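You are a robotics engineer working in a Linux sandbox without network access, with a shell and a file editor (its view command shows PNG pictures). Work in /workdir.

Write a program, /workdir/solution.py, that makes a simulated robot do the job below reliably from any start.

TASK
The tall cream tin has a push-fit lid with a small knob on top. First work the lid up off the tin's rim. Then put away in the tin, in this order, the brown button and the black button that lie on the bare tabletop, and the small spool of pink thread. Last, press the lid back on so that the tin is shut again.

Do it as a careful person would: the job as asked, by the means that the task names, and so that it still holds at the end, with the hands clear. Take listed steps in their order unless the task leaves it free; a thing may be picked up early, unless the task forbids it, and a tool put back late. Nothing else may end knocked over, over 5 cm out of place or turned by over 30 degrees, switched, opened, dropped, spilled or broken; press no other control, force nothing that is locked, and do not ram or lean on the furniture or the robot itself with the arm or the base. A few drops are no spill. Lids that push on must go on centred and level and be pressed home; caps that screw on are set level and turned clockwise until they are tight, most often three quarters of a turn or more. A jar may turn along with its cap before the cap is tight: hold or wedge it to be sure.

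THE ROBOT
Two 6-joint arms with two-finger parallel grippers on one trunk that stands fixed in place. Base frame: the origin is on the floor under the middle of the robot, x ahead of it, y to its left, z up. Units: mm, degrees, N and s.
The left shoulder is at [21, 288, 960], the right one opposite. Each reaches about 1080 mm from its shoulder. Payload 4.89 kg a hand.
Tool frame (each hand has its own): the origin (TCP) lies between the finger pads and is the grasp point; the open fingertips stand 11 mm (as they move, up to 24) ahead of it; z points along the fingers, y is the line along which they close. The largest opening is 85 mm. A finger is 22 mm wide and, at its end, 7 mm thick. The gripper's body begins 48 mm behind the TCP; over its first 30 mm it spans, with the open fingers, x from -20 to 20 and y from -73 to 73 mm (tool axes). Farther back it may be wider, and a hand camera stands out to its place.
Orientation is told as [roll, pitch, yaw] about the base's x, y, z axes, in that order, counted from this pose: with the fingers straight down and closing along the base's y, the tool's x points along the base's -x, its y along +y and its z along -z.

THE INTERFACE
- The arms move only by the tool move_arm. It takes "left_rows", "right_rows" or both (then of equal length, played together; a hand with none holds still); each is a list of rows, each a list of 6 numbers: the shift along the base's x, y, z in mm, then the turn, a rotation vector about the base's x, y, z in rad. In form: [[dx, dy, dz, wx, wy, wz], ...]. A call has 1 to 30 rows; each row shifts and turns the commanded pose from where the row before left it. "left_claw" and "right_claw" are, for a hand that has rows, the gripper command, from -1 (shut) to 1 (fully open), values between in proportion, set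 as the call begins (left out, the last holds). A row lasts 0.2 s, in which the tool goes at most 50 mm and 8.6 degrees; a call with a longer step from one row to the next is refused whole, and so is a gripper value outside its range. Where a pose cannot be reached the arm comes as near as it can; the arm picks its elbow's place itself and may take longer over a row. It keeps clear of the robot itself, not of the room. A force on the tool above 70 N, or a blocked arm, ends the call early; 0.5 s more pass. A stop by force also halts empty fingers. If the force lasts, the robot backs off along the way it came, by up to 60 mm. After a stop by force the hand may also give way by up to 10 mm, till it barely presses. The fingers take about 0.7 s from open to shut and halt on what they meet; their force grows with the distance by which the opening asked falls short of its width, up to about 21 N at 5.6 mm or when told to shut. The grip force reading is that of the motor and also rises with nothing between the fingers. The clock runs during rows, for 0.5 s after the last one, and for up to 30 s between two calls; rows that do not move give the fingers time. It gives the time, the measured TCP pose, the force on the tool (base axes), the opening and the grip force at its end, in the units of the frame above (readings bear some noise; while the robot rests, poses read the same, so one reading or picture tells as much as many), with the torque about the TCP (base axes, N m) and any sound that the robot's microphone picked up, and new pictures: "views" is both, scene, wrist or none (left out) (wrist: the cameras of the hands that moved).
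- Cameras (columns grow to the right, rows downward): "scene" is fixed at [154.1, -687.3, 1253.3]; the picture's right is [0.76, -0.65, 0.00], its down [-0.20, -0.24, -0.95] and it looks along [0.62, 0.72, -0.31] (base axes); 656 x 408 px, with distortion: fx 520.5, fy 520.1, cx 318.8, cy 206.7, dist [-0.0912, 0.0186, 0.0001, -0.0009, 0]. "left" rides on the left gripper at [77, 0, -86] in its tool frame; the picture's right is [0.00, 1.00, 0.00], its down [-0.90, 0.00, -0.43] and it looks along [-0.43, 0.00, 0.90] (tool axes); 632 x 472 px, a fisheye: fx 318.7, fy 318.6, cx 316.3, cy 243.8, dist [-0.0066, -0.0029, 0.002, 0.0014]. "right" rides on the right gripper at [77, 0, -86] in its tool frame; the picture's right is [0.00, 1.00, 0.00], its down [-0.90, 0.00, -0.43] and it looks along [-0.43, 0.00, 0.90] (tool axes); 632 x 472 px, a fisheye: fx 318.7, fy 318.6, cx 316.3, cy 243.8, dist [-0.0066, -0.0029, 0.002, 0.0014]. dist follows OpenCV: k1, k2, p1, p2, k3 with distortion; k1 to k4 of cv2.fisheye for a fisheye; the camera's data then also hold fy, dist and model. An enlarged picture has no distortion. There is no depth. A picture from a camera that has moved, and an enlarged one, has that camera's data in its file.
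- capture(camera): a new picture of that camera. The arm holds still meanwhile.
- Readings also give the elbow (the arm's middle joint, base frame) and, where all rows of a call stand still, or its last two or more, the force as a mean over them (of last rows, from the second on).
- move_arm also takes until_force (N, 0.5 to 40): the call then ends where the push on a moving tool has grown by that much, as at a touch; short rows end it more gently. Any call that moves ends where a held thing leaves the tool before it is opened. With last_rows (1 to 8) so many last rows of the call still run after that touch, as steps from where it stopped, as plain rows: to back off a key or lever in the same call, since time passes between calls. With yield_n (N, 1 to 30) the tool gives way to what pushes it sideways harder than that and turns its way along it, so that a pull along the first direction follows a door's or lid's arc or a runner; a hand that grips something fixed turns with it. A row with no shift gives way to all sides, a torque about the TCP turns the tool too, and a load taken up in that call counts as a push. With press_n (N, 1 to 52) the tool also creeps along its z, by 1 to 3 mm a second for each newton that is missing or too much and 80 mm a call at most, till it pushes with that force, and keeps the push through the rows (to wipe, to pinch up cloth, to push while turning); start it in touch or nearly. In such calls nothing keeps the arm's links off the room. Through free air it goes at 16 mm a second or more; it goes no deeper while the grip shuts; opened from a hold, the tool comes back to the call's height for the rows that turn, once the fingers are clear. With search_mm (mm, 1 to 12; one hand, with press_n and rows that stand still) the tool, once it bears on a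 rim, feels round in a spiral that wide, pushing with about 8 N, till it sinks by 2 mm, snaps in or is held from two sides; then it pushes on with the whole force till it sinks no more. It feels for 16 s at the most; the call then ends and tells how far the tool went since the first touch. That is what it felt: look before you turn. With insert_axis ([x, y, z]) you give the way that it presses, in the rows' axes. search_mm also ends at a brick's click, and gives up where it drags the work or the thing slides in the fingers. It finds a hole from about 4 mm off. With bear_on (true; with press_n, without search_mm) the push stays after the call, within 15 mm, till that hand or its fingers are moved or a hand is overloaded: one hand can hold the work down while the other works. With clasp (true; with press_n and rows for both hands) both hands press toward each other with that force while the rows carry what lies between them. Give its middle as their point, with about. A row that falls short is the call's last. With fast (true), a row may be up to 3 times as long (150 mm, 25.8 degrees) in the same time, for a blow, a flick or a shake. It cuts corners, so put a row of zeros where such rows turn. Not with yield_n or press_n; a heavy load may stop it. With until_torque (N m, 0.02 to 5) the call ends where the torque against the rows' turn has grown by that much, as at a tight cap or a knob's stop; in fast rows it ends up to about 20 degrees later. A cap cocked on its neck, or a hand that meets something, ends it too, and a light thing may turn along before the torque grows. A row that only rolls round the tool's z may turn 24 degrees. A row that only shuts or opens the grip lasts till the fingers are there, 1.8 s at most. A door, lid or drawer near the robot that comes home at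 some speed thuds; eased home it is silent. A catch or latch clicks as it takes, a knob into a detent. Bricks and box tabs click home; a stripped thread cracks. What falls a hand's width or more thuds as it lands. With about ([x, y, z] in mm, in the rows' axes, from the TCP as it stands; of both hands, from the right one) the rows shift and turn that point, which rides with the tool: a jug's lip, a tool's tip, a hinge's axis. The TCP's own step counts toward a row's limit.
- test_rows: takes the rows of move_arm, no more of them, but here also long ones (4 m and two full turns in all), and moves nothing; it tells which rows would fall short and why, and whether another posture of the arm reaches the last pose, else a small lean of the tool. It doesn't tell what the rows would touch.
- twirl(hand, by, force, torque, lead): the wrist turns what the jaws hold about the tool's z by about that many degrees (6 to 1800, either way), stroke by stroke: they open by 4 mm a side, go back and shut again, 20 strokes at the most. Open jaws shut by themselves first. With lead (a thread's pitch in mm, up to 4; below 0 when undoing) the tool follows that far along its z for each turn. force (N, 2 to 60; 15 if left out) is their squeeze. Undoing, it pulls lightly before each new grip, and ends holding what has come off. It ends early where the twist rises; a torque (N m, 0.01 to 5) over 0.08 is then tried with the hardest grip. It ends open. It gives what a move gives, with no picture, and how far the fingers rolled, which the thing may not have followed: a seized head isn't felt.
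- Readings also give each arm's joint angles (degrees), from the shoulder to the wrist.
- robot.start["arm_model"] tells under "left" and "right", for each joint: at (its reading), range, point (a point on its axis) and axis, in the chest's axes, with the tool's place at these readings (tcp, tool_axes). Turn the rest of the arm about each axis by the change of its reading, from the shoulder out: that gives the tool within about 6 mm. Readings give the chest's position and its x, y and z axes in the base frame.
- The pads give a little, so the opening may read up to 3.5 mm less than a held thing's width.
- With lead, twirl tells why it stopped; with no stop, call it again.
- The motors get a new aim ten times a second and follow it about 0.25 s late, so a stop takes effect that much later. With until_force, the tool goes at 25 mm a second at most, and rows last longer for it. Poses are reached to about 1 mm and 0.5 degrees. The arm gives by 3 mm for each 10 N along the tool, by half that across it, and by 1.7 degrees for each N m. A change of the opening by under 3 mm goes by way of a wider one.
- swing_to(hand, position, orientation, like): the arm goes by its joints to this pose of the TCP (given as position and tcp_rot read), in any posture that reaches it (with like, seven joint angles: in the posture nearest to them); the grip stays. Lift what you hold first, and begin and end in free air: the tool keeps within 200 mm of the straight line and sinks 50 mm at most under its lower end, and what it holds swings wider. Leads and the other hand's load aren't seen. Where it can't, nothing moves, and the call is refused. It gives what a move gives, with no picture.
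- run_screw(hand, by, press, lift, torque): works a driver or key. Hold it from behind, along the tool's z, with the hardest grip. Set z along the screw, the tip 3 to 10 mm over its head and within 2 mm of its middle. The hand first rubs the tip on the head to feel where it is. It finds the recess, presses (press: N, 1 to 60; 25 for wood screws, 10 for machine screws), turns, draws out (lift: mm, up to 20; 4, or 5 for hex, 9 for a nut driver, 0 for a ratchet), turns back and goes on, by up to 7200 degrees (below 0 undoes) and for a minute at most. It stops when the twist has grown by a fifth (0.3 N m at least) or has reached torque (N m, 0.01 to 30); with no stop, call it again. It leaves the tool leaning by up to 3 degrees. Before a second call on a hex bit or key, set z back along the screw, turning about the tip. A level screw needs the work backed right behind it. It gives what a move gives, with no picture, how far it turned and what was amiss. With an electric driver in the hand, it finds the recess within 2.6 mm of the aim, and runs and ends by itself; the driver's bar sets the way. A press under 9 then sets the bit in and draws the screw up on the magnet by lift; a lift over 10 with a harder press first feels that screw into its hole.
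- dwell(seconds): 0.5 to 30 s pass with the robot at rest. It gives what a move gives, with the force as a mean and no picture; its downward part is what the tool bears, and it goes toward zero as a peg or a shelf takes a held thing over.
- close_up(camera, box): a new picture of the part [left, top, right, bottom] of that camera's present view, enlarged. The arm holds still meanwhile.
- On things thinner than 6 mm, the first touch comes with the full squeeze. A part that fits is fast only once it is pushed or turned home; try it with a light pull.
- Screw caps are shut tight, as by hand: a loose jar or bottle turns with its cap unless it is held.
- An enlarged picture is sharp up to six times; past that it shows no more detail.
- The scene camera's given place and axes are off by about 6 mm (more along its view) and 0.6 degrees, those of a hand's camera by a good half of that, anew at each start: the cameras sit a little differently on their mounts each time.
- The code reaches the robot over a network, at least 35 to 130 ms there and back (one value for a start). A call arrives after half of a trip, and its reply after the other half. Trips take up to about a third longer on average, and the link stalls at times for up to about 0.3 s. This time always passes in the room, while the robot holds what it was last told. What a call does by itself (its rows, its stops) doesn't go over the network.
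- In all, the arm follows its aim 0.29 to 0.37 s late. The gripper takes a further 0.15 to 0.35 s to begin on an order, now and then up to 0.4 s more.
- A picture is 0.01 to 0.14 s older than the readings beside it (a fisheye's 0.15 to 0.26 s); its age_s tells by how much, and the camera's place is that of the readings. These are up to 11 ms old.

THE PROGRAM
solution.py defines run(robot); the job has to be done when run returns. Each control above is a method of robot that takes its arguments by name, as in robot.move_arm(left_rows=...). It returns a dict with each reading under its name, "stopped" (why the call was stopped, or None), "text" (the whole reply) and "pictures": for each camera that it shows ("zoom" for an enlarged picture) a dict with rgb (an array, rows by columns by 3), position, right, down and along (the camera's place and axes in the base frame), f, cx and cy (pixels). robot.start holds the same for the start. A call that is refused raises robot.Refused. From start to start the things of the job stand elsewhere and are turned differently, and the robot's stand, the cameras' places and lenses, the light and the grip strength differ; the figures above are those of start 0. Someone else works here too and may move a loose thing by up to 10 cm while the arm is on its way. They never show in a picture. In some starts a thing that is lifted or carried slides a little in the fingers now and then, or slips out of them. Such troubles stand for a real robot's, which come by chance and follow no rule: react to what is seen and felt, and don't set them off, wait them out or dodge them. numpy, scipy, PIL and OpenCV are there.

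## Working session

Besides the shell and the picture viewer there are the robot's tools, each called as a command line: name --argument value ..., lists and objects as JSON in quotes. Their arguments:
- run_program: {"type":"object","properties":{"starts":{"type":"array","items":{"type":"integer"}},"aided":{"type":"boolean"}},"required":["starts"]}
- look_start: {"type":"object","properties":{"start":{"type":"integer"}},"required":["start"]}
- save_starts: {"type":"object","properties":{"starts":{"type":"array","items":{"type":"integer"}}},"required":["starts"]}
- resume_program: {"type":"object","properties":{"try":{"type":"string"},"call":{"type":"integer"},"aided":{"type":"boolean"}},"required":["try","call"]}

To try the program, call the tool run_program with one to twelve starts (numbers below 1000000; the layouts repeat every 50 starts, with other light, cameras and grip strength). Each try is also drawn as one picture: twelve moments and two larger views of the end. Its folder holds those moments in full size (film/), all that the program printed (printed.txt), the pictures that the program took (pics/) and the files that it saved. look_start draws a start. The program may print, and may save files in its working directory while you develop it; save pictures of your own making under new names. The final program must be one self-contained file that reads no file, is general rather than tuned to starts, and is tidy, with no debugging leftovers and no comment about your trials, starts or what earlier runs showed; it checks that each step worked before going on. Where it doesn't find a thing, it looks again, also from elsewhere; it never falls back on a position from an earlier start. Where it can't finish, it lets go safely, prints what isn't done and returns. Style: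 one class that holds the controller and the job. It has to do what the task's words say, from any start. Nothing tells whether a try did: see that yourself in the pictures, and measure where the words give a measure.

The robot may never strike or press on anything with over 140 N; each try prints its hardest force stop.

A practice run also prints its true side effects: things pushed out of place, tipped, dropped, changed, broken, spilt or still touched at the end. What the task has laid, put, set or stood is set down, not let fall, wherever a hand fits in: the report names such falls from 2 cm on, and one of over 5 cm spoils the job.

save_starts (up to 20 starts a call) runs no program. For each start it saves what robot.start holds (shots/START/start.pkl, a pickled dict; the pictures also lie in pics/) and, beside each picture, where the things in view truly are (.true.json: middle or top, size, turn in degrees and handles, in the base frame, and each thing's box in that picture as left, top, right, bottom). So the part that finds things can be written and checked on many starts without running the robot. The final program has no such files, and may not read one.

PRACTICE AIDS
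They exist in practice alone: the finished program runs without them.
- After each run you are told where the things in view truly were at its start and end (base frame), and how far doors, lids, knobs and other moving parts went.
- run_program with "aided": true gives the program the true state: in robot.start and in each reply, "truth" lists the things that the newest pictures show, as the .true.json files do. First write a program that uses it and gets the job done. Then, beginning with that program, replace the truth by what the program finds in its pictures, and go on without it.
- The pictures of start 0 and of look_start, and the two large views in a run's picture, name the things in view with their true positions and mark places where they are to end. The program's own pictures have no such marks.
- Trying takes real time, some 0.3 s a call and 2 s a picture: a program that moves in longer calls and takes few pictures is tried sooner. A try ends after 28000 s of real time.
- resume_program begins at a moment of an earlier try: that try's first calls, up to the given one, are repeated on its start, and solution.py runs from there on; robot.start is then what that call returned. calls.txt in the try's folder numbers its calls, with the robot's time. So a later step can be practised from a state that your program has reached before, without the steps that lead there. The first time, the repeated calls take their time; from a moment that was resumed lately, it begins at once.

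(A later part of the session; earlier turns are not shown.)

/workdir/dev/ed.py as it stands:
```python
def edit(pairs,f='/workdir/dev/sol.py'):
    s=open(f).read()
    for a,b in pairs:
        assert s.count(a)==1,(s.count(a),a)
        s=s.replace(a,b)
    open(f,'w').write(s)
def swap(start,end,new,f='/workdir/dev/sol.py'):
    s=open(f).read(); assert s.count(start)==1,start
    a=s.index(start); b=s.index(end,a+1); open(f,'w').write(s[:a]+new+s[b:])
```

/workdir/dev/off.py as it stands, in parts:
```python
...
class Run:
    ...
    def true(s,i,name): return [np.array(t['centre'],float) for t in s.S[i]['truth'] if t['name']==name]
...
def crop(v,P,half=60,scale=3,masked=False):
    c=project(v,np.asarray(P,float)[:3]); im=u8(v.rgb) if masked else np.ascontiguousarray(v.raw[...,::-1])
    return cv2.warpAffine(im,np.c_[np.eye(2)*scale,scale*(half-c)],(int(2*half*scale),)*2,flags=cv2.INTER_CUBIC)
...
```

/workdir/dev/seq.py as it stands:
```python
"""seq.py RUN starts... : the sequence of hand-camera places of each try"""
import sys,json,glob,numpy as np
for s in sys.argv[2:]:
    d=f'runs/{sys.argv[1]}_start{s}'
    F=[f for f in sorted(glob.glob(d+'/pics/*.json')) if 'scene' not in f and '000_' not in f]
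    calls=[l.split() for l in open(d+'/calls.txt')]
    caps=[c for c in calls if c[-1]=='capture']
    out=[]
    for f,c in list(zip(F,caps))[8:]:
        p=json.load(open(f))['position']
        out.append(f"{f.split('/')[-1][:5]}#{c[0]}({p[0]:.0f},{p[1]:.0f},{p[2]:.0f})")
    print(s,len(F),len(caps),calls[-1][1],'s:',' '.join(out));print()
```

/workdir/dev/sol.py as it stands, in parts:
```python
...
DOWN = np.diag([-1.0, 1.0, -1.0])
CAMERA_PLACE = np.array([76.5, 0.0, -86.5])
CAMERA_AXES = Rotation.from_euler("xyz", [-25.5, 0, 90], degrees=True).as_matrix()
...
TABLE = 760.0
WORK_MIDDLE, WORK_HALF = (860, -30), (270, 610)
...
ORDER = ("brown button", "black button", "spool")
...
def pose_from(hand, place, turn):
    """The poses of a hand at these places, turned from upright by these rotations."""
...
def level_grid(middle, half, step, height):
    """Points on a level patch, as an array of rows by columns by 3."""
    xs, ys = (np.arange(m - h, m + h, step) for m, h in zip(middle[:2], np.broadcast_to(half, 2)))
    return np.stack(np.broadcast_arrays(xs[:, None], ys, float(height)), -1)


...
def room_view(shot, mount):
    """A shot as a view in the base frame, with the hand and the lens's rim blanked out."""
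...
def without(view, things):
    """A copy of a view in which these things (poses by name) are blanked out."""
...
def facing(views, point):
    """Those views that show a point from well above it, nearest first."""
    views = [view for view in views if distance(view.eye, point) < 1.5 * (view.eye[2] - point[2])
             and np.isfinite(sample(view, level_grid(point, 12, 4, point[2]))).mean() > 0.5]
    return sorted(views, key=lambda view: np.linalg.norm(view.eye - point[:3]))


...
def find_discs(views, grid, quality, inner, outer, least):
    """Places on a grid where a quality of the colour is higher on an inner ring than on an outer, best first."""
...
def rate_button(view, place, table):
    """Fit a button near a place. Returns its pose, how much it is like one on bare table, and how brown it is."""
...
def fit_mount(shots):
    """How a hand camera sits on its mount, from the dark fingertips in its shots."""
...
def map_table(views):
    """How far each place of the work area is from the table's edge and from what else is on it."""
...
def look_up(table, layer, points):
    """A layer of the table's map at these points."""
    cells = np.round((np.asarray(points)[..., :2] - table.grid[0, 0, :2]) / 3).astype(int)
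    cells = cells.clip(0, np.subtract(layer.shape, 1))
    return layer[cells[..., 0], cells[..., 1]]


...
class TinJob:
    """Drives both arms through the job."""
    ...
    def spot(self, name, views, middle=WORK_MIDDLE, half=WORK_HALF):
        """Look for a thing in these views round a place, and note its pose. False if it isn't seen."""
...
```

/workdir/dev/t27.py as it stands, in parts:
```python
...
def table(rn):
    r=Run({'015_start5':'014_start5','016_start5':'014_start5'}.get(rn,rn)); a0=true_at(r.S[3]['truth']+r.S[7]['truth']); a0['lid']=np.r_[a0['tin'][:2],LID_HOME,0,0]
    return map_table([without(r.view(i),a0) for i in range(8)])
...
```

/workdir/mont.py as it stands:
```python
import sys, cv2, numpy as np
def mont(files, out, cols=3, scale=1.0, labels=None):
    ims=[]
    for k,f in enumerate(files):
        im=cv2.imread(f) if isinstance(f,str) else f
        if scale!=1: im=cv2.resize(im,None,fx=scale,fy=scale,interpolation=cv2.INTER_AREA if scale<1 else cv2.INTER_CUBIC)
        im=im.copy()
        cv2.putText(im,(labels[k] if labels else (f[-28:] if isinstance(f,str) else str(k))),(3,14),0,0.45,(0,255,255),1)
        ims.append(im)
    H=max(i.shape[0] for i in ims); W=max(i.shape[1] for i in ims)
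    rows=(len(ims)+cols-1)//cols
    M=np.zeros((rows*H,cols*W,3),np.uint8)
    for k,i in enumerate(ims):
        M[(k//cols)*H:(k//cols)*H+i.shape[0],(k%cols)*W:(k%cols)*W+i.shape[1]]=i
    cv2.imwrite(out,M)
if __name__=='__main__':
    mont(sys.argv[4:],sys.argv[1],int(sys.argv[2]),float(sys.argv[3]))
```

```bash
cd /workdir && cmp solution.py dev/sol.py && ls dev && ls runs/028_start49/pics | grep png | tr '\n' ' ' && python3 dev/seq.py 028 40 41 42 43 44 45 46 47 48 49 && cat dev/off.py && ls shots | tr '\n' ' '
```

```text
ba.py
base.py
check.py
collect.py
e1.py
e10.py
e11.py
e12.py
e13.py
e2.py
e3.py
e4.py
e5.py
e6.py
e7.py
e8.py
e9.py
ed.py
g.sh
mkx.py
o21.pkl
off.py
p1.py
seq.py
sol.py
sol_v1.py
sol_v2.py
t1.py
t10.py
t11.py
t12.py
t13.py
t14.py
t15.py
t16.py
t17.py
t18.py
t19.py
t2.py
t20.py
t21.py
t22.py
t23.py
t24.py
t25.py
t26.py
t27.py
t28.py
t29.py
t3.py
t4.py
t5.py
t6.py
t7.py
t8.py
t9.py
vis.py
wrap.py
x1.py
x2.py
x3.py
x4.py
000_left.png 000_right.png 000_scene.png 005_left.png 008_left.png 012_left.png 015_left.png 021_right.png 024_right.png 028_right.png 031_right.png 036_left.png 040_left.png 043_left.png 047_left.png 052_right.png 055_right.png 059_right.png 062_right.png 066_right.png 070_right.png 075_left.png 079_left.png 083_left.png 087_left.png 092_right.png 095_right.png 40 31 31 299.8 s: 035_r#29(784,-194,1081) 039_r#33(786,-196,1066) 057_r#47(860,-172,1050) 064_l#52(859,245,1051) 069_l#56(868,242,917) 087_r#70(770,-53,1059) 091_r#74(772,-54,916) 103_r#84(785,-196,1034) 115_r#93(860,-171,1051) 119_r#97(706,-71,1061) 124_r#101(706,-72,917) 135_r#111(786,-197,1034) 146_r#120(859,-172,1050) 152_l#125(808,114,1056) 156_l#129(815,112,938) 171_r#142(769,-32,1056) 175_r#146(773,-30,936) 185_r#155(786,-197,1052) 195_r#164(860,-174,1052) 200_r#168(838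,-347,1062) 204_r#172(836,-348,944) 212_r#179(799,-306,1053) 221_r#188(784,-196,1050)

41 27 27 235.1 s: 035_r#29(697,-402,1080) 039_r#33(695,-405,1065) 057_r#47(773,-398,1050) 062_r#51(726,-187,1061) 067_r#55(725,-188,917) 079_r#65(695,-403,1034) 092_r#75(775,-401,1049) 097_r#79(787,25,1034) 101_r#83(792,29,903) 113_r#93(697,-401,1034) 124_r#102(772,-400,1052) 128_r#106(653,-97,1062) 133_r#110(652,-98,935) 143_r#119(697,-401,1050) 154_r#128(772,-398,1052) 159_r#132(828,-509,1063) 163_r#136(829,-511,943) 171_r#143(679,-512,1052) 184_r#155(696,-401,1051)

42 31 31 302.6 s: 035_r#29(678,-360,1081) 039_r#33(677,-357,1066) 057_r#47(754,-351,1050) 063_r#51(654,127,1055) 067_r#55(661,130,918) 083_r#67(678,-358,1034) 094_r#76(756,-352,1051) 099_r#80(765,17,1044) 103_r#84(770,20,912) 118_r#96(675,-359,1035) 129_r#106(752,-351,1050) 134_r#110(696,-163,1091) 137_r#113(734,-548,1092) 142_l#117(582,378,1066) 146_l#121(583,375,936) 161_r#134(682,86,1059) 166_r#138(685,92,940) 177_r#148(677,-360,1053) 189_r#158(755,-350,1052) 193_r#162(776,-490,1063) 197_r#166(775,-488,946) 206_r#174(668,-470,1051) 217_r#184(675,-356,1048)

43 29 29 275.1 s: 037_l#30(834,56,1051) 041_l#34(836,59,1039) 059_l#48(907,21,1050) 065_r#53(878,-154,1030) 070_r#57(884,-155,899) 088_l#71(756,179,1062) 093_l#75(758,176,917) 105_l#85(846,52,997) 115_l#94(908,20,1048) 120_l#98(864,220,1048) 125_l#102(871,218,913) 136_l#112(852,49,1000) 148_l#122(908,21,1049) 152_l#126(888,292,1044) 156_l#130(894,290,929) 167_l#139(845,54,1017) 178_l#149(909,22,1050) 183_l#153(756,-73,1033) 187_l#157(754,-75,918) 196_l#165(772,-33,1024) 210_l#178(836,59,1025)

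44 35 35 348.2 s: 035_r#29(847,-228,1070) 040_r#33(852,-227,1057) 058_r#47(930,-208,1050) 065_l#52(912,214,1042) 069_l#56(917,211,905) 087_r#70(768,-40,1060) 092_r#74(774,-42,916) 104_r#84(856,-229,1027) 116_r#94(929,-208,1051) 122_l#99(858,173,1046) 126_l#103(868,187,910) 144_r#118(771,-41,1056) 148_r#122(773,-43,916) 160_r#132(858,-228,1026) 170_r#141(930,-206,1052) 174_r#145(838,-32,1085) 178_r#148(932,-408,1085) 182_l#152(891,251,1037) 187_l#156(894,246,926) 203_r#170(768,-42,1058) 207_r#174(775,-41,938) 217_r#183(856,-228,1043) 227_r#192(930,-208,1052) 231_r#196(765,-370,1054) 235_r#200(765,-367,935) 243_r#207(859,-339,1042) 252_r#215(848,-227,1040)

45 29 29 261.6 s: 035_r#29(681,-350,1081) 039_r#33(683,-351,1066) 057_r#47(758,-341,1050) 062_r#51(639,-23,1062) 067_r#55(644,-25,916) 079_r#65(683,-350,1034) 090_r#74(758,-343,1050) 095_r#78(611,-36,1061) 099_r#82(611,-38,916) 111_r#92(682,-350,1035) 122_r#101(759,-342,1050) 128_l#106(762,204,1062) 132_l#110(759,204,939) 147_r#123(696,68,1059) 152_r#127(696,69,936) 162_r#136(682,-350,1050) 172_r#145(758,-341,1050) 177_r#149(766,-488,1062) 181_r#153(766,-488,945) 189_r#160(675,-461,1053) 198_r#169(681,-350,1051)

46 32 32 297.8 s: 036_l#30(686,-36,1084) 041_l#34(685,-34,1065) 060_l#49(744,-81,1054) 067_r#54(926,-113,1053) 072_r#58(928,-110,907) 088_r#71(742,-77,1049) 092_r#75(814,-120,1091) 096_r#78(848,-247,1095) 099_r#81(796,-195,1061) 104_r#85(797,-195,920) 116_r#95(680,-111,1033) 127_r#104(747,-80,1051) 133_l#109(898,204,1062) 137_l#113(904,205,917) 150_l#124(686,-38,1036) 160_l#133(746,-82,1052) 165_l#137(833,257,1060) 169_l#141(838,256,939) 182_l#152(685,-36,1052) 192_l#161(748,-82,1050) 196_l#165(725,124,1063) 201_l#169(725,126,944) 208_l#176(735,65,1056) 229_l#195(682,-36,1051)

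47 27 27 228.1 s: 036_l#30(799,64,1070) 041_l#34(795,65,1056) 059_l#48(871,26,1052) 064_l#52(610,120,1063) 068_l#56(610,122,918) 082_l#67(805,60,1023) 094_l#77(868,28,1051) 099_l#81(645,73,1063) 103_l#85(643,71,915) 115_l#95(805,61,1024) 126_l#104(868,28,1052) 130_l#108(644,207,1063) 135_l#112(645,204,938) 145_l#121(799,60,1041) 156_l#130(870,27,1053) 160_l#134(679,-116,1049) 165_l#138(678,-113,936) 172_l#145(729,-26,1041) 186_l#157(796,66,1041)

48 29 29 260.1 s: 035_r#29(787,-288,1078) 039_r#33(786,-286,1067) 057_r#47(865,-271,1048) 062_r#51(673,-101,1064) 067_r#55(674,-96,917) 082_r#67(788,-288,1031) 094_r#76(860,-272,1053) 099_r#80(812,-120,1053) 103_r#84(816,-117,917) 116_r#95(787,-284,1033) 127_r#104(865,-272,1051) 133_l#109(821,120,1049) 137_l#113(828,120,937) 154_r#127(748,-10,1056) 158_r#131(749,-6,937) 168_r#140(788,-287,1051) 178_r#149(862,-271,1055) 183_r#153(729,-436,1061) 187_r#157(727,-437,947) 196_r#165(791,-394,1055) 208_r#176(789,-285,1050)

49 24 24 120.6 s: 036_l#30(727,321,1164) 040_l#33(690,290,1166) 043_l#36(688,91,1165) 047_l#39(731,109,1165) 052_r#43(730,-320,1160) 055_r#46(688,-292,1168) 059_r#49(688,-90,1165) 062_r#52(733,-112,1166) 066_r#55(749,54,1092) 070_r#58(891,-313,1091) 075_l#62(842,428,1089) 079_l#65(801,183,1094) 083_l#68(872,134,1085) 087_l#71(754,-87,1085) 092_r#75(805,-181,1092) 095_r#78(838,-432,1092)

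import sys,pickle,glob,time,warnings; sys.path[:0]=['dev','.']
warnings.simplefilter('ignore')
import sol
from sol import *
from mont import mont
np.set_printoptions(precision=2,suppress=True,linewidth=200)
class Run:
    def __init__(s,name):
        s.name=name; s.D=pickle.load(open(glob.glob(f'runs/{name}*/log.pkl')[0] if '_' not in name else f'runs/{name}/log.pkl','rb')); s.S=s.D['shots']; s.c={}
    def shot(s,i):
        e=s.S[i]; p=dict(e['picture']); p['rgb']=cv2.imdecode(p['rgb'],1); return SimpleNamespace(picture=p,pose=e['pose'],width=e['width'])
    def view(s,i):
        sh=s.shot(i); v=room_view(sh,s.D['mounts'][s.S[i]['hand']]); v.raw=sh.picture['rgb']; return v
    def job(s,i):
        j=TinJob(SimpleNamespace(start={})); j.at=dict(s.S[i]['at']); return j
    def true(s,i,name): return [np.array(t['centre'],float) for t in s.S[i]['truth'] if t['name']==name]
def u8(rgb): return np.ascontiguousarray(np.where(np.isnan(rgb),[0,120,0],rgb).astype(np.uint8)[...,::-1])
def crop(v,P,half=60,scale=3,masked=False):
    c=project(v,np.asarray(P,float)[:3]); im=u8(v.rgb) if masked else np.ascontiguousarray(v.raw[...,::-1])
    return cv2.warpAffine(im,np.c_[np.eye(2)*scale,scale*(half-c)],(int(2*half*scale),)*2,flags=cv2.INTER_CUBIC)
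def draw(v,shape,p,half,scale,masked=False):
    m=np.r_[p[:2],p[2]+shape[0][1]]; c=project(v,m); im=crop(v,m,half,scale,masked)
    P=body_points(shape,p); z=p[2]; rays=P-v.eye; flat=v.eye+rays*(z-v.eye[2])/rays[:,2:]; O=flat[np.argmax(flat[:,:2]@ways(72).T,0)]
    for u in (project(v,O)-c+half)*scale: cv2.circle(im,tuple(np.round(u).astype(int)),1,(0,0,255),-1)
    return im
def runs(*pats): return [Run(p.split('/')[1]) for q in pats for p in sorted(glob.glob(f'runs/{q}*/log.pkl'))]
def true_at(truth):
    """poses by name from a truth list"""
    at={}
    for t in truth:
        c=np.array(t['centre'],float)
        if t['name']=='button tin': at['tin']=np.r_[c[:2],TABLE,0,0]
        if t['name']=='lid': at['lid']=np.r_[c[:2],c[2]-22,0,0]
        if t['name']=='thread spool': at['spool']=np.r_[c,0,0]
    return at
0 1 10 11 12 13 14 15 16 17 18 19 2 20 21 22 23 24 25 26 27 28 29 3 4 5 6 7 8 9 
```

View /workdir/runs/028_start49/film.png

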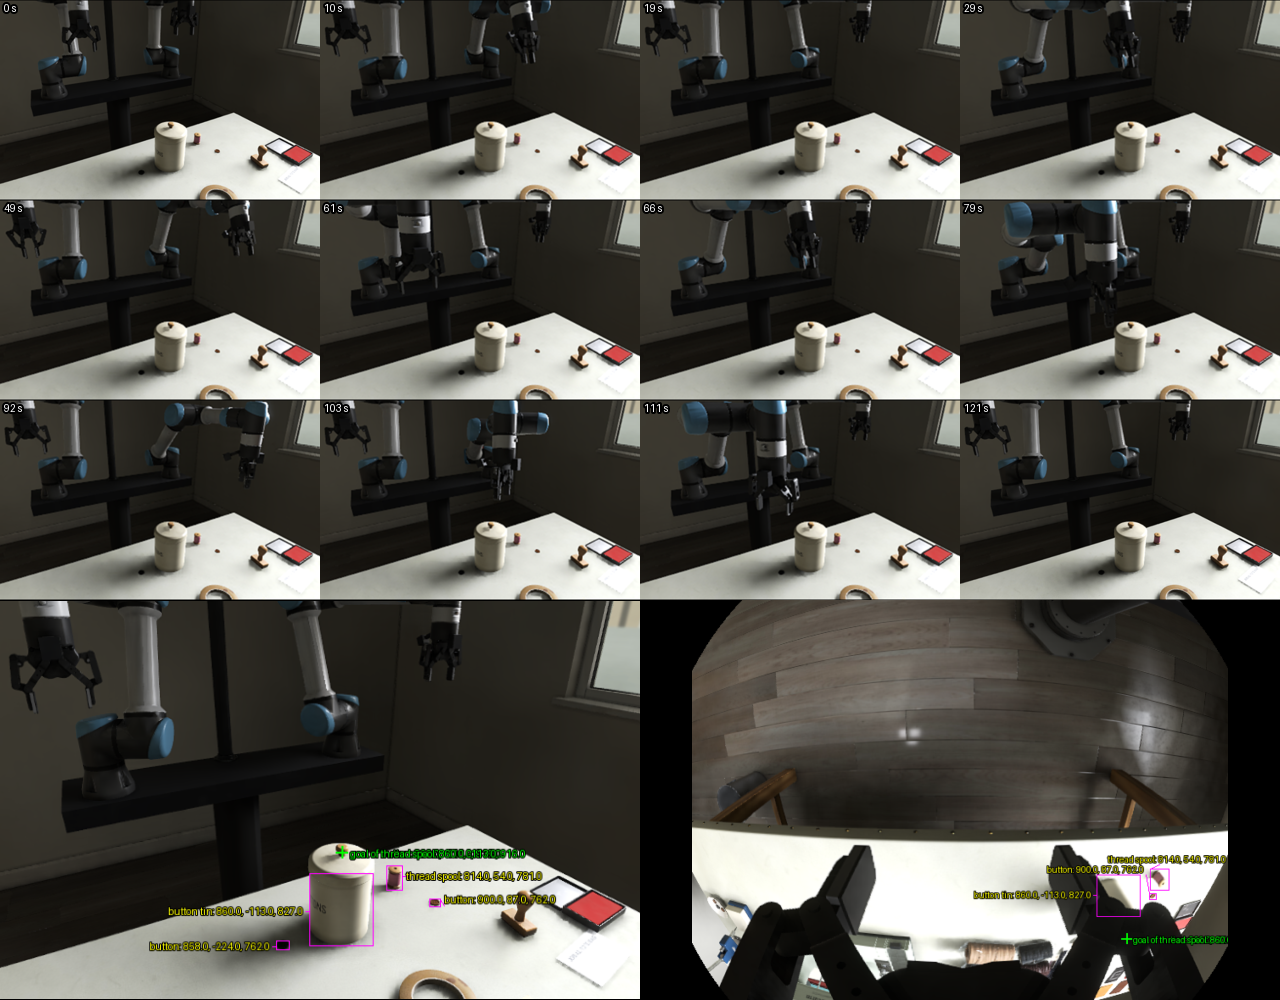

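```bash
cd /workdir && cat > dev/rep.py <<'EOF'
"""Rebuild the shots of an unaided try from its saved pictures."""
import sys,json,glob; sys.path[:0]=['dev','.']
from off import *
def load(run):
    F=[f for f in sorted(glob.glob(f'runs/{run}/pics/*.json')) if 'scene' not in f and '000_' not in f]
    shots=[]
    for f in F:
        c=json.load(open(f)); hand='left' if 'left' in f.split('/')[-1] else 'right'
        A=np.array([c['right'],c['down'],c['along']]).T
        U,_,V=np.linalg.svd(A); A=U@V
        T=A@CAMERA_AXES.T; place=np.array(c['position'])-T@CAMERA_PLACE
        pose=pose_from(hand,place,Rotation.from_matrix(T@DOWN))
        p=dict(c); p['rgb']=cv2.imread(f[:-4]+'png')[...,::-1].copy()
        shots.append(SimpleNamespace(picture=p,pose=pose,width=85.3,hand=hand,file=f))
    for i in (2,3,6,7): shots[i].width=30
    mounts={'left':fit_mount(shots[:4]),'right':fit_mount(shots[4:8])}
    return shots,mounts
def views_of(shots,mounts):
    out=[]
    for s in shots:
        v=room_view(s,mounts[s.hand]); v.raw=s.picture['rgb']; out.append(v)
    return out
EOF
cat > dev/t30.py <<'EOF'
import sys; sys.path[:0]=['dev','.']
from rep import *
S,M=load('028_start49'); print(M)
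for i in (10,11,14,15): S[i].width=30
V=views_of(S,M)
j=TinJob(SimpleNamespace(start={})); views=V[:8]
for n in ('lid','spool'): print(n,j.spot(n,views),j.at.get(n))
j.table=map_table([without(v,j.at) for v in views])
for n in ORDER[:2]: print(n,j.spot(n,views),j.at.get(n))
P=np.array([858,-224,762.])
print('edge',look_up(j.table,j.table.edge,P),'clutter',look_up(j.table,j.table.clutter,P))
others={k:v for k,v in j.at.items() if 'button' not in k}
ims=[]
for name,vs in (('sweep',V[:8]),('round',V[16:18]),('y0',V[20:22]),('y-300',V[22:24])):
    vs=[without(v,others) for v in vs]
    D=find_discs(vs,level_grid(WORK_MIDDLE,WORK_HALF,2,TABLE+2),darkness,8,16,0.15)
    print(name,D[:,:2].tolist())
    for v in facing(vs,P)[:3]:
        print('   ',v.eye,rate_button(v,P,j.table))
        ims.append(crop(v,P,50,3,True))
cv2.imwrite('view/a.jpg',np.vstack([np.hstack((ims+[ims[0]*0]*8)[k:k+4]) for k in (0,4)]))
EOF
python3 dev/t30.py
```

```text
{'left': array([ 4.9 ,  3.57, -8.04, -0.4 ]), 'right': array([ 0.36, -0.74, -4.15,  0.03])}
lid True [ 858.59 -113.51  881.      0.     -0.  ]
spool True [812.13  53.37 781.5    0.    -0.  ]
brown button True [897.5   85.12 760.    -0.    -0.  ]
black button False None
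edge 168.0 clutter 173.1184565550421
sweep [[856.0, -224.0], [1116.0, -160.0], [898.0, 86.0], [1018.0, -632.0], [1120.0, -84.0], [988.0, 282.0], [1006.0, 158.0], [808.0, 30.0]]
    [ 734.78 -324.75 1168.56] (array([ 856.14, -224.21,  760.  ,    0.  ,    0.  ]), np.float64(0.3622748404741287), np.float32(0.003849335))
    [ 733.36 -111.95 1166.76] (array([ 855.59, -225.39,  760.  ,    0.  ,    0.  ]), np.float64(0.29193293758564526), np.float32(0.026025854))
    [ 684.54 -290.75 1169.38] (array([ 855.27, -224.1 ,  760.  ,    0.  ,   -0.  ]), np.float64(0.3099759519100189), np.float32(0.02866812))
round [[1116.0, -160.0], [856.0, -226.0], [898.0, 88.0], [1010.0, 158.0], [1122.0, -84.0], [1056.0, -140.0], [1076.0, 190.0], [988.0, 282.0]]
    [ 891.96 -313.4  1095.46] (array([ 856.88, -226.22,  760.  ,   -0.  ,   -0.  ]), np.float64(0.25869368885954225), np.float32(-0.029834725))
y0 [[898.0, 86.0], [858.0, -226.0], [1010.0, 156.0], [1118.0, -162.0], [1120.0, -80.0], [1036.0, 152.0], [680.0, 392.0], [1056.0, -142.0]]
    [ 746.85  -85.74 1092.12] (array([ 857.07, -225.77,  760.  ,   -0.  ,    0.  ]), np.float64(0.28465588202421693), np.float32(0.023220666))
y-300 [[856.0, -224.0], [1116.0, -158.0], [1120.0, -72.0], [1056.0, -138.0], [1098.0, -236.0], [900.0, 86.0], [1040.0, -126.0], [1052.0, -234.0]]
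    [ 803.88 -181.61 1096.65] (array([ 856.6 , -223.23,  760.  ,    0.  ,    0.  ]), np.float64(0.29517096032698953), np.float32(-0.0041120052))
    [ 839.06 -432.81 1096.45] (array([ 857.2 , -225.63,  760.  ,   -0.  ,   -0.  ]), np.float64(0.23056395046619904), np.float32(0.0038357526))
```

```bash
cd /workdir && python3 dev/check.py 028 40:860,-172 41:772,-401 42:755,-351 43:931,11 44:937,-208 45:757,-343 46:746,-82 47:878,26 48:864,-271 && cp view/a.jpg view/check028.jpg
```

```text
(no output)
```

```bash
cd /workdir && python3 dev/t30.py >/dev/null && cp view/a.jpg view/b49.jpg
```

```text
(no output)
```

View /workdir/view/b49.jpg

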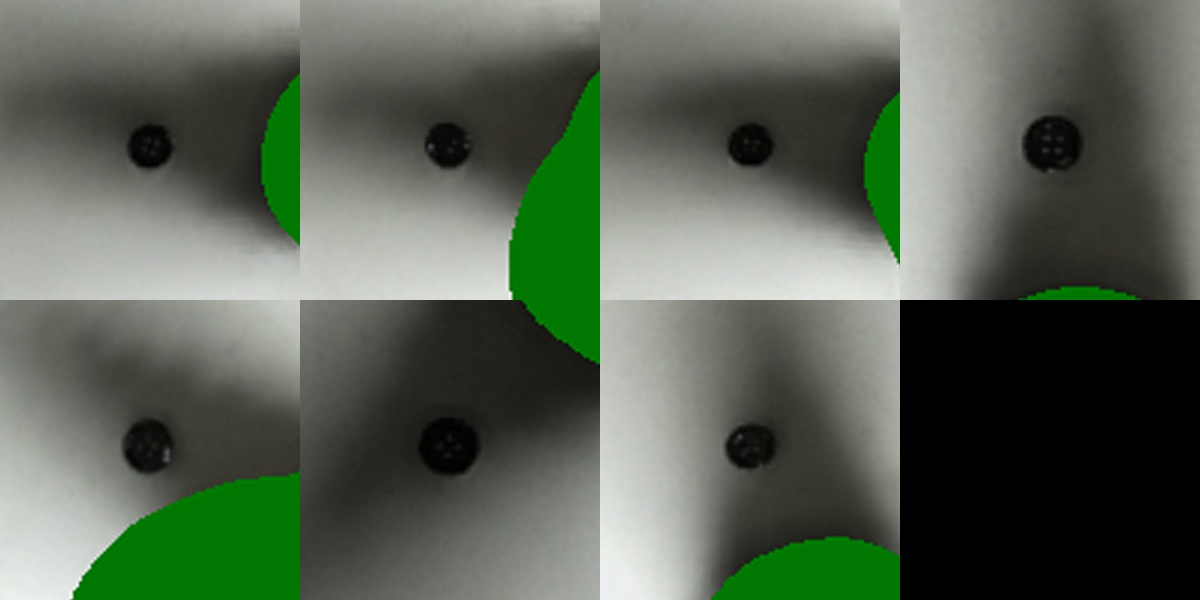

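View /workdir/view/check028.jpg

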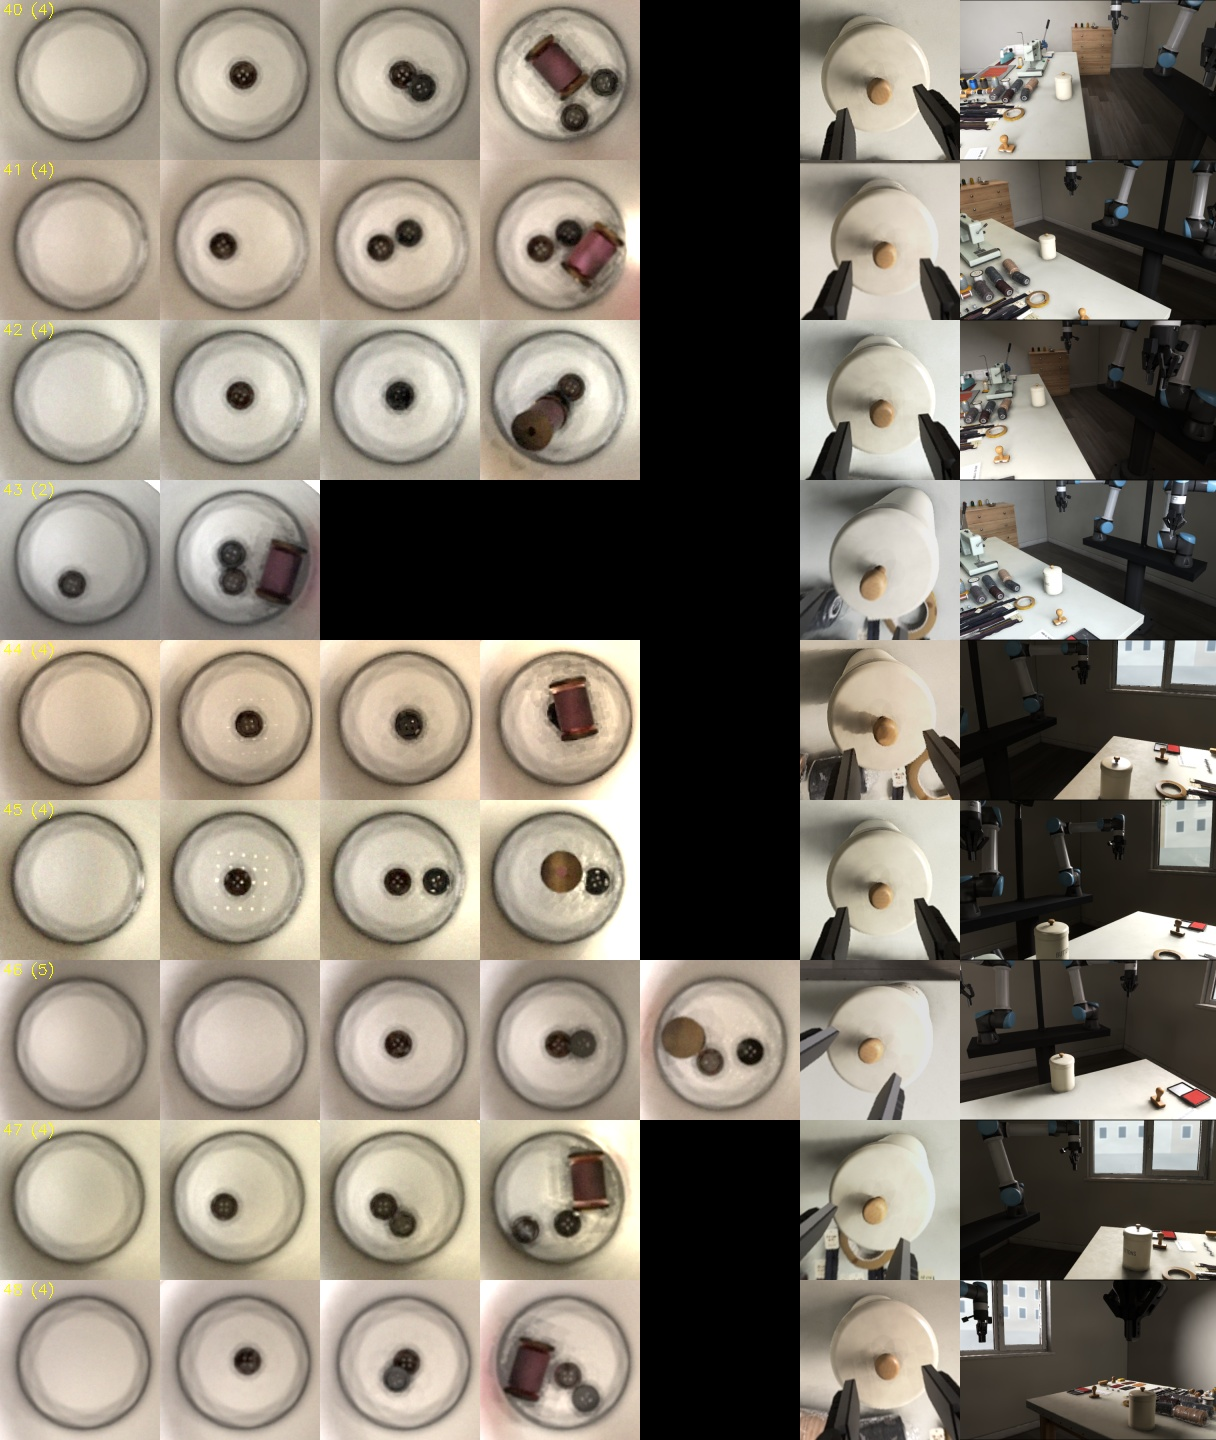

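```bash
cd /workdir && nproc && ls runs/*/log.pkl | wc -l && ls runs/*/log.pkl | cut -d/ -f2 | tr '\n' ' ' && cat dev/wrap.py && cat mk.sh && cat dev/mkx.py && grep -l rate_button dev/*.py
```

```text
2
72
005_start2 010_start1 010_start3 010_start4 010_start6 010_start7 010_start8 011_start1 011_start8 012_start3 013_start0 013_start3 013_start7 013_start8 014_start1 014_start10 014_start11 014_start12 014_start13 014_start14 014_start15 014_start2 014_start4 014_start5 014_start6 014_start9 015_start5 016_start5 017_start16 017_start17 017_start18 017_start19 017_start20 017_start21 017_start22 017_start23 017_start24 017_start25 017_start26 017_start27 018_start22 019_start28 019_start29 019_start50 019_start52 019_start54 019_start56 020_start52 021_start52 022_start50 022_start51 022_start53 022_start55 022_start56 022_start57 022_start58 022_start59 022_start60 022_start61 023_start60 024_start50 025_start62 025_start63 025_start64 025_start65 025_start66 025_start67 025_start68 025_start69 025_start70 025_start71 026_start56 

# ---- development wrapper
import pickle, time, traceback
np.set_printoptions(precision=1, suppress=True, linewidth=220)
FAULT, CHEAT = CHEAT, 0
LOG = dict(shots=[], events=[])
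def short(v):
    if isinstance(v, SimpleNamespace): return {k: short(x) for k, x in vars(v).items() if k in ('name','hand','pose','tilt','width','cost')}
    if isinstance(v, dict): return {k: short(x) for k, x in v.items()}
    if isinstance(v, np.ndarray): return str(np.round(v, 1))
    if isinstance(v, (list, tuple)): return [short(x) for x in v][:3]
    if isinstance(v, float): return round(float(v), 1)
    return v
class Dev(TinJob):
    faults = 0; rng = None; truth = []; depth = 0; calls = 0
    def say(self, *a): print(f"{self.calls:3d} {self.reading['time_s']:6.1f} " + ' ' * self.depth, *a)
    def play(self, hand, rows, width=None, **o):
        if FAULT and self.load and self.load.hand == hand and width is None and len(rows) > 1 and rows.any() and self.faults < 4:
            self.rng = self.rng or np.random.default_rng(int(abs(self.robot.start['left_position'][0] * 10) + FAULT * 1000))
            if self.rng.random() < FAULT * min(np.linalg.norm(rows[:, :3].sum(0)), 160) / 100 * (1 if self.pose(hand)[2] + max(rows[:, 2].sum(), 0) > 880 else .3):
                k = self.rng.integers(1, len(rows)); self.faults += 1
                if super().play(hand, rows[:k], None, **o):
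                    self.say('INJECT the held', self.load.name, self.pose(hand))
                    super().play(hand, np.zeros((2, 6)), self.width(hand) + 14); super().play(hand, np.zeros((3, 6)), 0); self.calls += 3
                return False
        ok = super().play(hand, rows, width, **o); r = self.reading; self.calls += 1 + (len(rows) - 1) // 30
        if r.get('heard') or (r['stopped'] and ('until_force' not in o or 'the held' in r['stopped'])) or self.verbose:
            self.say('  .', hand[0], np.round(rows.sum(0)[:3], 1), self.pose(hand), 'w', self.width(hand), 'F', r.get(hand + '_mean force', r[hand + '_force']), 'T', r[hand + '_torque'], (r['stopped'] or '')[:40], r.get('heard', ''))
        return ok
    verbose = False
    def shoot(self, hand):
        self.play(hand, np.zeros((1, 6))); o = self.robot.capture(camera=hand); self.calls += 1
        s = SimpleNamespace(picture=o['pictures'][hand], pose=self.pose(hand), width=self.width(hand))
        self.truth = o.get('truth') or []
        LOG['shots'].append(dict(hand=hand, picture=s.picture, pose=s.pose, width=s.width, truth=self.truth, at=dict(self.at), call=self.calls, load=self.load and vars(self.load)))
        return s
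    def spot(self, name, views, *a):
        ok = super().spot(name, views, *a); msg = ''
        key = {'tin': 'button tin', 'lid': 'lid', 'spool': 'thread spool'}.get(name, 'button')
        T = [t for t in self.truth if t['name'] == key]
        if ok:
            msg = str(self.at[name])
            if T:
                t = min(T, key=lambda t: distance(t['centre'], self.at[name])); e = (self.at[name][:3] + (name == 'lid') * leaning(self.at[name][3:]).apply([0, 0, 22]))[:2] - t['centre'][:2]
                msg += f" err {e} tz {t['centre'][2]} tilt {t['tilt']}" + (' BIGERR' if np.linalg.norm(e) > 6 else '')
        else: msg = ('MISS ' if name not in self.at or facing(views, self.at[name]) else 'unseen ') + str([t['centre'] for t in T])
        if CHEAT and (not ok or 'BIGERR' in msg):
            if 'button' in name:
                T = [t for t in T if distance(t['centre'], self.at['tin']) > 50]
                ref = self.robot.start['truth'][1 + ORDER.index(name)]['centre']
                T = sorted(T, key=lambda t: distance(t['centre'], ref))
            if T:
                c = T[0]['centre']; ok = True
                self.at[name] = np.r_[c[:2], c[2] - 22 if name == 'lid' else TABLE + 21.5 * (name == 'spool'), 0, 0]
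                if name == 'lid' and self.lid_on(): self.at['tin'] = np.r_[c[:2], TABLE, 0, 0]
        self.say('  spot', f"#{len(LOG['shots']) - 1}x{len(views)}", name, msg)
        return ok
def traced(name, verbose=False):
    def f(self, *a, **k):
        if not name.startswith('plan'): self.say(name, short(a) if a else '')
        self.depth += 1; old = self.verbose; self.verbose = verbose or (old and name in ('carry',))
        try: r = getattr(TinJob, name)(self, *a, **k)
        finally: self.depth -= 1; self.verbose = old
        if r is False or name.startswith(('plan', 'look_into')): self.say(name, '->', short(r))
        return r
    setattr(Dev, name, f)
for n in 'survey search look_into_tin fetch turn_lid_over hand_lid_over plan_wall_grip plan_handover let_go open_tin put_away pick_up close_on plan_grasp plan_set_down plan_release plan_lift set_down lower_into_tin shut_tin seat_lid press_lid slide_lid_on'.split():
    if hasattr(TinJob, n): traced(n, n in VERBOSE)
_fit = fit_outline
def fit_outline(view, shape, pose, *a, **k):
    r = _fit(view, shape, pose, *a, **k)
    if shape is LID and 'slack' in k: print('      lid fit', np.round(r[0] - pose, 1), round(r[1], 2), 'at', r[0][:3], [(t['centre'], t['tilt']) for t in JOB.truth if t['name'] == 'lid'])
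    return r
def run(robot):
    global JOB
    import io, contextlib
    JOB = j = Dev(robot); buf = io.StringIO()
    with contextlib.redirect_stdout(buf):
        try: j.run()
        except Exception: print(traceback.format_exc())
    text = buf.getvalue(); open('trace.txt', 'w').write(text)
    LOG['mounts'] = j.mounts; LOG['truth'] = robot.start.get('truth')
    for s in LOG['shots']: s['picture'] = {**s['picture'], 'rgb': cv2.imencode('.png', s['picture']['rgb'])[1]}
    pickle.dump(LOG, open('log.pkl', 'wb'))
    print('slips', text.count('the held'), 'searches', text.count(' search '), 'seats', text.count('seat_lid \n'), 'BIGERR', text.count('BIGERR'), 'MISS', text.count('MISS'), 't', j.reading['time_s'], text.strip().splitlines()[-1][:150])
#!/bin/bash
# build the development version: mk.sh "seat_lid press_lid"
cd /workdir; (cat dev/sol.py; echo "VERBOSE = '$1'.split(); CHEAT = ${2:-0}"; cat dev/wrap.py) > solution.py; python3 -m py_compile solution.py
"""mkx.py RUN SHOT body.py : solution.py = sol + wrap, whose job is body.py's go(self), with the state of that run"""
import sys,pickle,base64,zlib; sys.path.insert(0,'dev')
from off import *
r=Run(sys.argv[1]); at=dict(r.S[int(sys.argv[2])]['at'])
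a0=true_at(r.D['truth']); a0['lid']=np.r_[a0['tin'][:2],LID_HOME,0,0]
t=map_table([without(r.view(i),a0) for i in range(8)])
blob=base64.b64encode(zlib.compress(pickle.dumps(({k:v.tolist() for k,v in r.D['mounts'].items()},{k:v.tolist() for k,v in at.items()},np.minimum(t.edge,255).astype('u1').tobytes(),np.minimum(t.clutter,255).astype('u1').tobytes())))).decode()
src=open('dev/sol.py').read()+f"VERBOSE = {sys.argv[4].split() if len(sys.argv)>4 else []}; CHEAT = 0\n"+open('dev/wrap.py').read()+open(sys.argv[3]).read()+f'''
import base64, zlib
def _run(self):
    m, at, e, c = pickle.loads(zlib.decompress(base64.b64decode("{blob}")))
    self.mounts = {{k: np.array(v) for k, v in m.items()}}; self.at = {{k: np.array(v) for k, v in at.items()}}
    g = level_grid(WORK_MIDDLE, WORK_HALF, 3, TABLE); f = lambda b: np.frombuffer(b, 'u1').reshape(g.shape[:2]) * 1.0
    self.table = SimpleNamespace(grid=g, edge=f(e), clutter=f(c))
    go(self); print('end')
Dev.run = _run
'''
open('solution.py','w').write(src); compile(src,'s','exec')
dev/e1.py
dev/e10.py
dev/e4.py
dev/sol.py
dev/sol_v1.py
dev/sol_v2.py
dev/t13.py
dev/t23.py
dev/t30.py
```

save_starts --starts '[30,31,32,33,34,35,36,37,38,39,40,41,42,43,44,45,46,47,48,49]'

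```text
shots/30: start.pkl, pics/000_scene.true.json, pics/000_right.true.json, pics/000_left.true.json
shots/31: start.pkl, pics/000_scene.true.json, pics/000_right.true.json, pics/000_left.true.json
shots/32: start.pkl, pics/000_scene.true.json, pics/000_right.true.json, pics/000_left.true.json
shots/33: start.pkl, pics/000_scene.true.json, pics/000_right.true.json, pics/000_left.true.json
shots/34: start.pkl, pics/000_scene.true.json, pics/000_right.true.json, pics/000_left.true.json
shots/35: start.pkl, pics/000_scene.true.json, pics/000_right.true.json, pics/000_left.true.json
shots/36: start.pkl, pics/000_scene.true.json, pics/000_right.true.json, pics/000_left.true.json
shots/37: start.pkl, pics/000_scene.true.json, pics/000_right.true.json, pics/000_left.true.json
shots/38: start.pkl, pics/000_scene.true.json, pics/000_right.true.json, pics/000_left.true.json
shots/39: start.pkl, pics/000_scene.true.json, pics/000_right.true.json, pics/000_left.true.json
shots/40: start.pkl, pics/000_scene.true.json, pics/000_right.true.json, pics/000_left.true.json
shots/41: start.pkl, pics/000_scene.true.json, pics/000_right.true.json, pics/000_left.true.json
shots/42: start.pkl, pics/000_scene.true.json, pics/000_right.true.json, pics/000_left.true.json
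shots/43: start.pkl, pics/000_scene.true.json, pics/000_right.true.json, pics/000_left.true.json
shots/44: start.pkl, pics/000_scene.true.json, pics/000_right.true.json, pics/000_left.true.json
shots/45: start.pkl, pics/000_scene.true.json, pics/000_right.true.json, pics/000_left.true.json
shots/46: start.pkl, pics/000_scene.true.json, pics/000_right.true.json, pics/000_left.true.json
shots/47: start.pkl, pics/000_scene.true.json, pics/000_right.true.json, pics/000_left.true.json
shots/48: start.pkl, pics/000_scene.true.json, pics/000_right.true.json, pics/000_left.true.json
shots/49: start.pkl, pics/000_scene.true.json, pics/000_right.true.json, pics/000_left.true.json
```

```bash
cd /workdir && cat dev/e10.py; echo ------; cat dev/t23.py; echo -----; python3 - <<'EOF'
import pickle
for s in (49,43,46,30):
    D=pickle.load(open(f'shots/{s}/start.pkl','rb'))
    print(s,[k for k in D][:30])
import json
for c in ('scene','left','right'): print(c,[ (t['name'],t['centre']) for t in json.load(open(f'shots/49/pics/000_{c}.true.json'))][:8] if isinstance(json.load(open(f'shots/49/pics/000_{c}.true.json')),list) else str(json.load(open(f'shots/49/pics/000_{c}.true.json')))[:900])
EOF
```

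```text
from ed import *
swap('def fit_overturned_lid(','def rate_button(','''def fit_overturned_lid(views, place):
    """Fit the brim of the lid, as it rests on its knob, to some views. Returns how well it matches, and the pose."""
    fits = []
    for lean in [(0, 0), *LID_LEAN / 2 * ways(8), *LID_LEAN * ways(16)]:
        poses, shares = zip(*[fit_outline(view, BRIM, np.r_[place, lean], (50, 50, 0.01, 1, 1), 16) for view in views])
        pose = np.mean(poses, 0)
        spread = abs(poses - pose).max(0)
        pose[3:] -= 180 * direction(angle_of(pose[3:]))
        fits.append((np.mean(shares) - 0.05 * np.hypot(*spread[:2]) - 0.02 * np.hypot(*spread[3:]), pose))
    return max(fits, key=lambda fit: fit[0])


''')
swap('    def spot_overturned_lid(','    def spot_spool(','''    def spot_overturned_lid(self, views, middle, half):
        views = [without(view, {"tin": self.at["tin"]}) for view in views]
        grid, room = level_grid(middle, half, 3, TABLE + 43), np.minimum(self.table.clutter, self.table.edge)
        for places in (find_discs(views, grid, warmth, 35, 70, 0.02), find_discs(views, grid, edginess, 52, 18, 0.15)):
            for place in places[look_up(self.table, room, places) > 15][:4]:
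                near = facing(views, place)[:3]
                if len(near) > 1:
                    match, pose = fit_overturned_lid(near, place)
                    if match > 0.55:
                        return pose
        return None

''')
edit([
('KNOB = [(9,','BRIM = [(55.5, 0)]\nKNOB = [(9,'),
('''def distance(a, b):''','''def angle_of(way):
    return np.degrees(np.arctan2(way[..., 1], way[..., 0]))


def distance(a, b):'''),
('''    way = np.asarray(point)[..., :2] - ARM_BASE[hand][:2]
    return np.degrees(np.arctan2(way[..., 1], way[..., 0]))
''','''    return angle_of(np.asarray(point)[..., :2] - ARM_BASE[hand][:2])
'''),
("axis = np.degrees(np.arctan2(pose[4], pose[3]))","axis = angle_of(pose[3:])"),
("1.4 * direction(np.degrees(np.arctan2(torque[0], -torque[1])))","1.4 * direction(angle_of(np.array(torque)) + 90)"),
])
------
from off import *
from multiprocessing import Pool
def work(name):
    r=Run(name); V=[r.view(i) for i in range(8)]; a0=true_at(r.D['truth']); a0['lid']=np.r_[a0['tin'][:2],LID_HOME,0,0]
    W=[without(v,a0) for v in V]; table=map_table(W); B=[t['centre'] for t in r.D['truth'] if t['name']=='button']
    res=[]; other=0
    for place in find_discs(W, level_grid(WORK_MIDDLE, WORK_HALF, 2, TABLE + 2), darkness, 8, 16, 0.15):
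        R=[rate_button(v,place,table) for v in facing(W,place)[:3]]
        if not R: continue
        P,S,T=map(np.array,zip(*R)); k=np.argmin(distance(B,place))
        if distance(B[k],place)<8: res.append((k,round(np.median(S),2),np.round(T,2).tolist()))
        else: other=max(other,np.median(S))
    return name,sorted(res),round(other,2)
if __name__=='__main__':
    names=[p.split('/')[1] for q in sys.argv[1:] for p in sorted(glob.glob(f'runs/{q}*/log.pkl'))]
    for n,res,o in Pool(2).map(work,names): print(n,' '.join(f"{k}: {s} {t}" for k,s,t in res),'other',o)
-----
49 ['stopped', 'text', 'time_s', 'left_position', 'left_tcp_rot', 'left_force', 'left_torque', 'left_width', 'left_grip_force', 'left_joint angles', 'left_elbow', 'right_position', 'right_tcp_rot', 'right_force', 'right_torque', 'right_width', 'right_grip_force', 'right_joint angles', 'right_elbow', 'chest position', 'chest axes', 'pictures', 'arm_model']
43 ['stopped', 'text', 'time_s', 'left_position', 'left_tcp_rot', 'left_force', 'left_torque', 'left_width', 'left_grip_force', 'left_joint angles', 'left_elbow', 'right_position', 'right_tcp_rot', 'right_force', 'right_torque', 'right_width', 'right_grip_force', 'right_joint angles', 'right_elbow', 'chest position', 'chest axes', 'pictures', 'arm_model']
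46 ['stopped', 'text', 'time_s', 'left_position', 'left_tcp_rot', 'left_force', 'left_torque', 'left_width', 'left_grip_force', 'left_joint angles', 'left_elbow', 'right_position', 'right_tcp_rot', 'right_force', 'right_torque', 'right_width', 'right_grip_force', 'right_joint angles', 'right_elbow', 'chest position', 'chest axes', 'pictures', 'arm_model']
30 ['stopped', 'text', 'time_s', 'left_position', 'left_tcp_rot', 'left_force', 'left_torque', 'left_width', 'left_grip_force', 'left_joint angles', 'left_elbow', 'right_position', 'right_tcp_rot', 'right_force', 'right_torque', 'right_width', 'right_grip_force', 'right_joint angles', 'right_elbow', 'chest position', 'chest axes', 'pictures', 'arm_model']
scene {'time_s': 0.0, 'things': [{'name': 'button tin', 'centre': [860.0, -113.0, 827.0], 'size': [106.0, 106.0, 135.0], 'yaw': -5.0, 'tilt': 0, 'foot_top_z': [760.0, 895.0], 'box': [317, 279, 382, 353]}, {'name': 'button', 'centre': [900.0, 87.0, 762.0], 'size': [22.0, 21.0, 4.0], 'yaw': -26.0, 'tilt': 0, 'foot_top_z': [760.0, 764.0], 'box': [440, 305, 451, 313]}, {'name': 'button', 'centre': [858.0, -224.0, 762.0], 'size': [22.0, 21.0, 4.0], 'yaw': -13.0, 'tilt': 0, 'foot_top_z': [760.0, 764.0], 'box': [283, 348, 296, 357]}, {'name': 'thread spool', 'centre': [814.0, 54.0, 781.0], 'size': [28.0, 28.0, 43.0], 'yaw': -23.0, 'tilt': 0, 'foot_top_z': [760.0, 803.0], 'box': [396, 271, 412, 296]}]}
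left {'time_s': 0.0, 'things': [{'name': 'button tin', 'centre': [860.0, -113.0, 827.0], 'size': [106.0, 106.0, 135.0], 'yaw': -5.0, 'tilt': 0, 'foot_top_z': [760.0, 895.0], 'box': [139, 289, 188, 335]}, {'name': 'button', 'centre': [900.0, 87.0, 762.0], 'size': [22.0, 21.0, 4.0], 'yaw': -26.0, 'tilt': 0, 'foot_top_z': [760.0, 764.0], 'box': [269, 327, 280, 336]}, {'name': 'button', 'centre': [858.0, -224.0, 762.0], 'size': [22.0, 21.0, 4.0], 'yaw': -13.0, 'tilt': 0, 'foot_top_z': [760.0, 764.0], 'box': [136, 304, 144, 312]}, {'name': 'thread spool', 'centre': [814.0, 54.0, 781.0], 'size': [28.0, 28.0, 43.0], 'yaw': -23.0, 'tilt': 0, 'foot_top_z': [760.0, 803.0], 'box': [244, 291, 264, 316]}]}
right {'time_s': 0.0, 'things': [{'name': 'button tin', 'centre': [860.0, -113.0, 827.0], 'size': [106.0, 106.0, 135.0], 'yaw': -5.0, 'tilt': 0, 'foot_top_z': [760.0, 895.0], 'box': [378, 332, 442, 401]}, {'name': 'button', 'centre': [900.0, 87.0, 762.0], 'size': [22.0, 21.0, 4.0], 'yaw': -26.0, 'tilt': 0, 'foot_top_z': [760.0, 764.0]}, {'name': 'button', 'centre': [858.0, -224.0, 762.0], 'size': [22.0, 21.0, 4.0], 'yaw': -13.0, 'tilt': 0, 'foot_top_z': [760.0, 764.0], 'box': [346, 350, 357, 359]}, {'name': 'thread spool', 'centre': [814.0, 54.0, 781.0], 'size': [28.0, 28.0, 43.0], 'yaw': -23.0, 'tilt': 0, 'foot_top_z': [760.0, 803.0], 'box': [477, 324, 499, 349]}]}
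```

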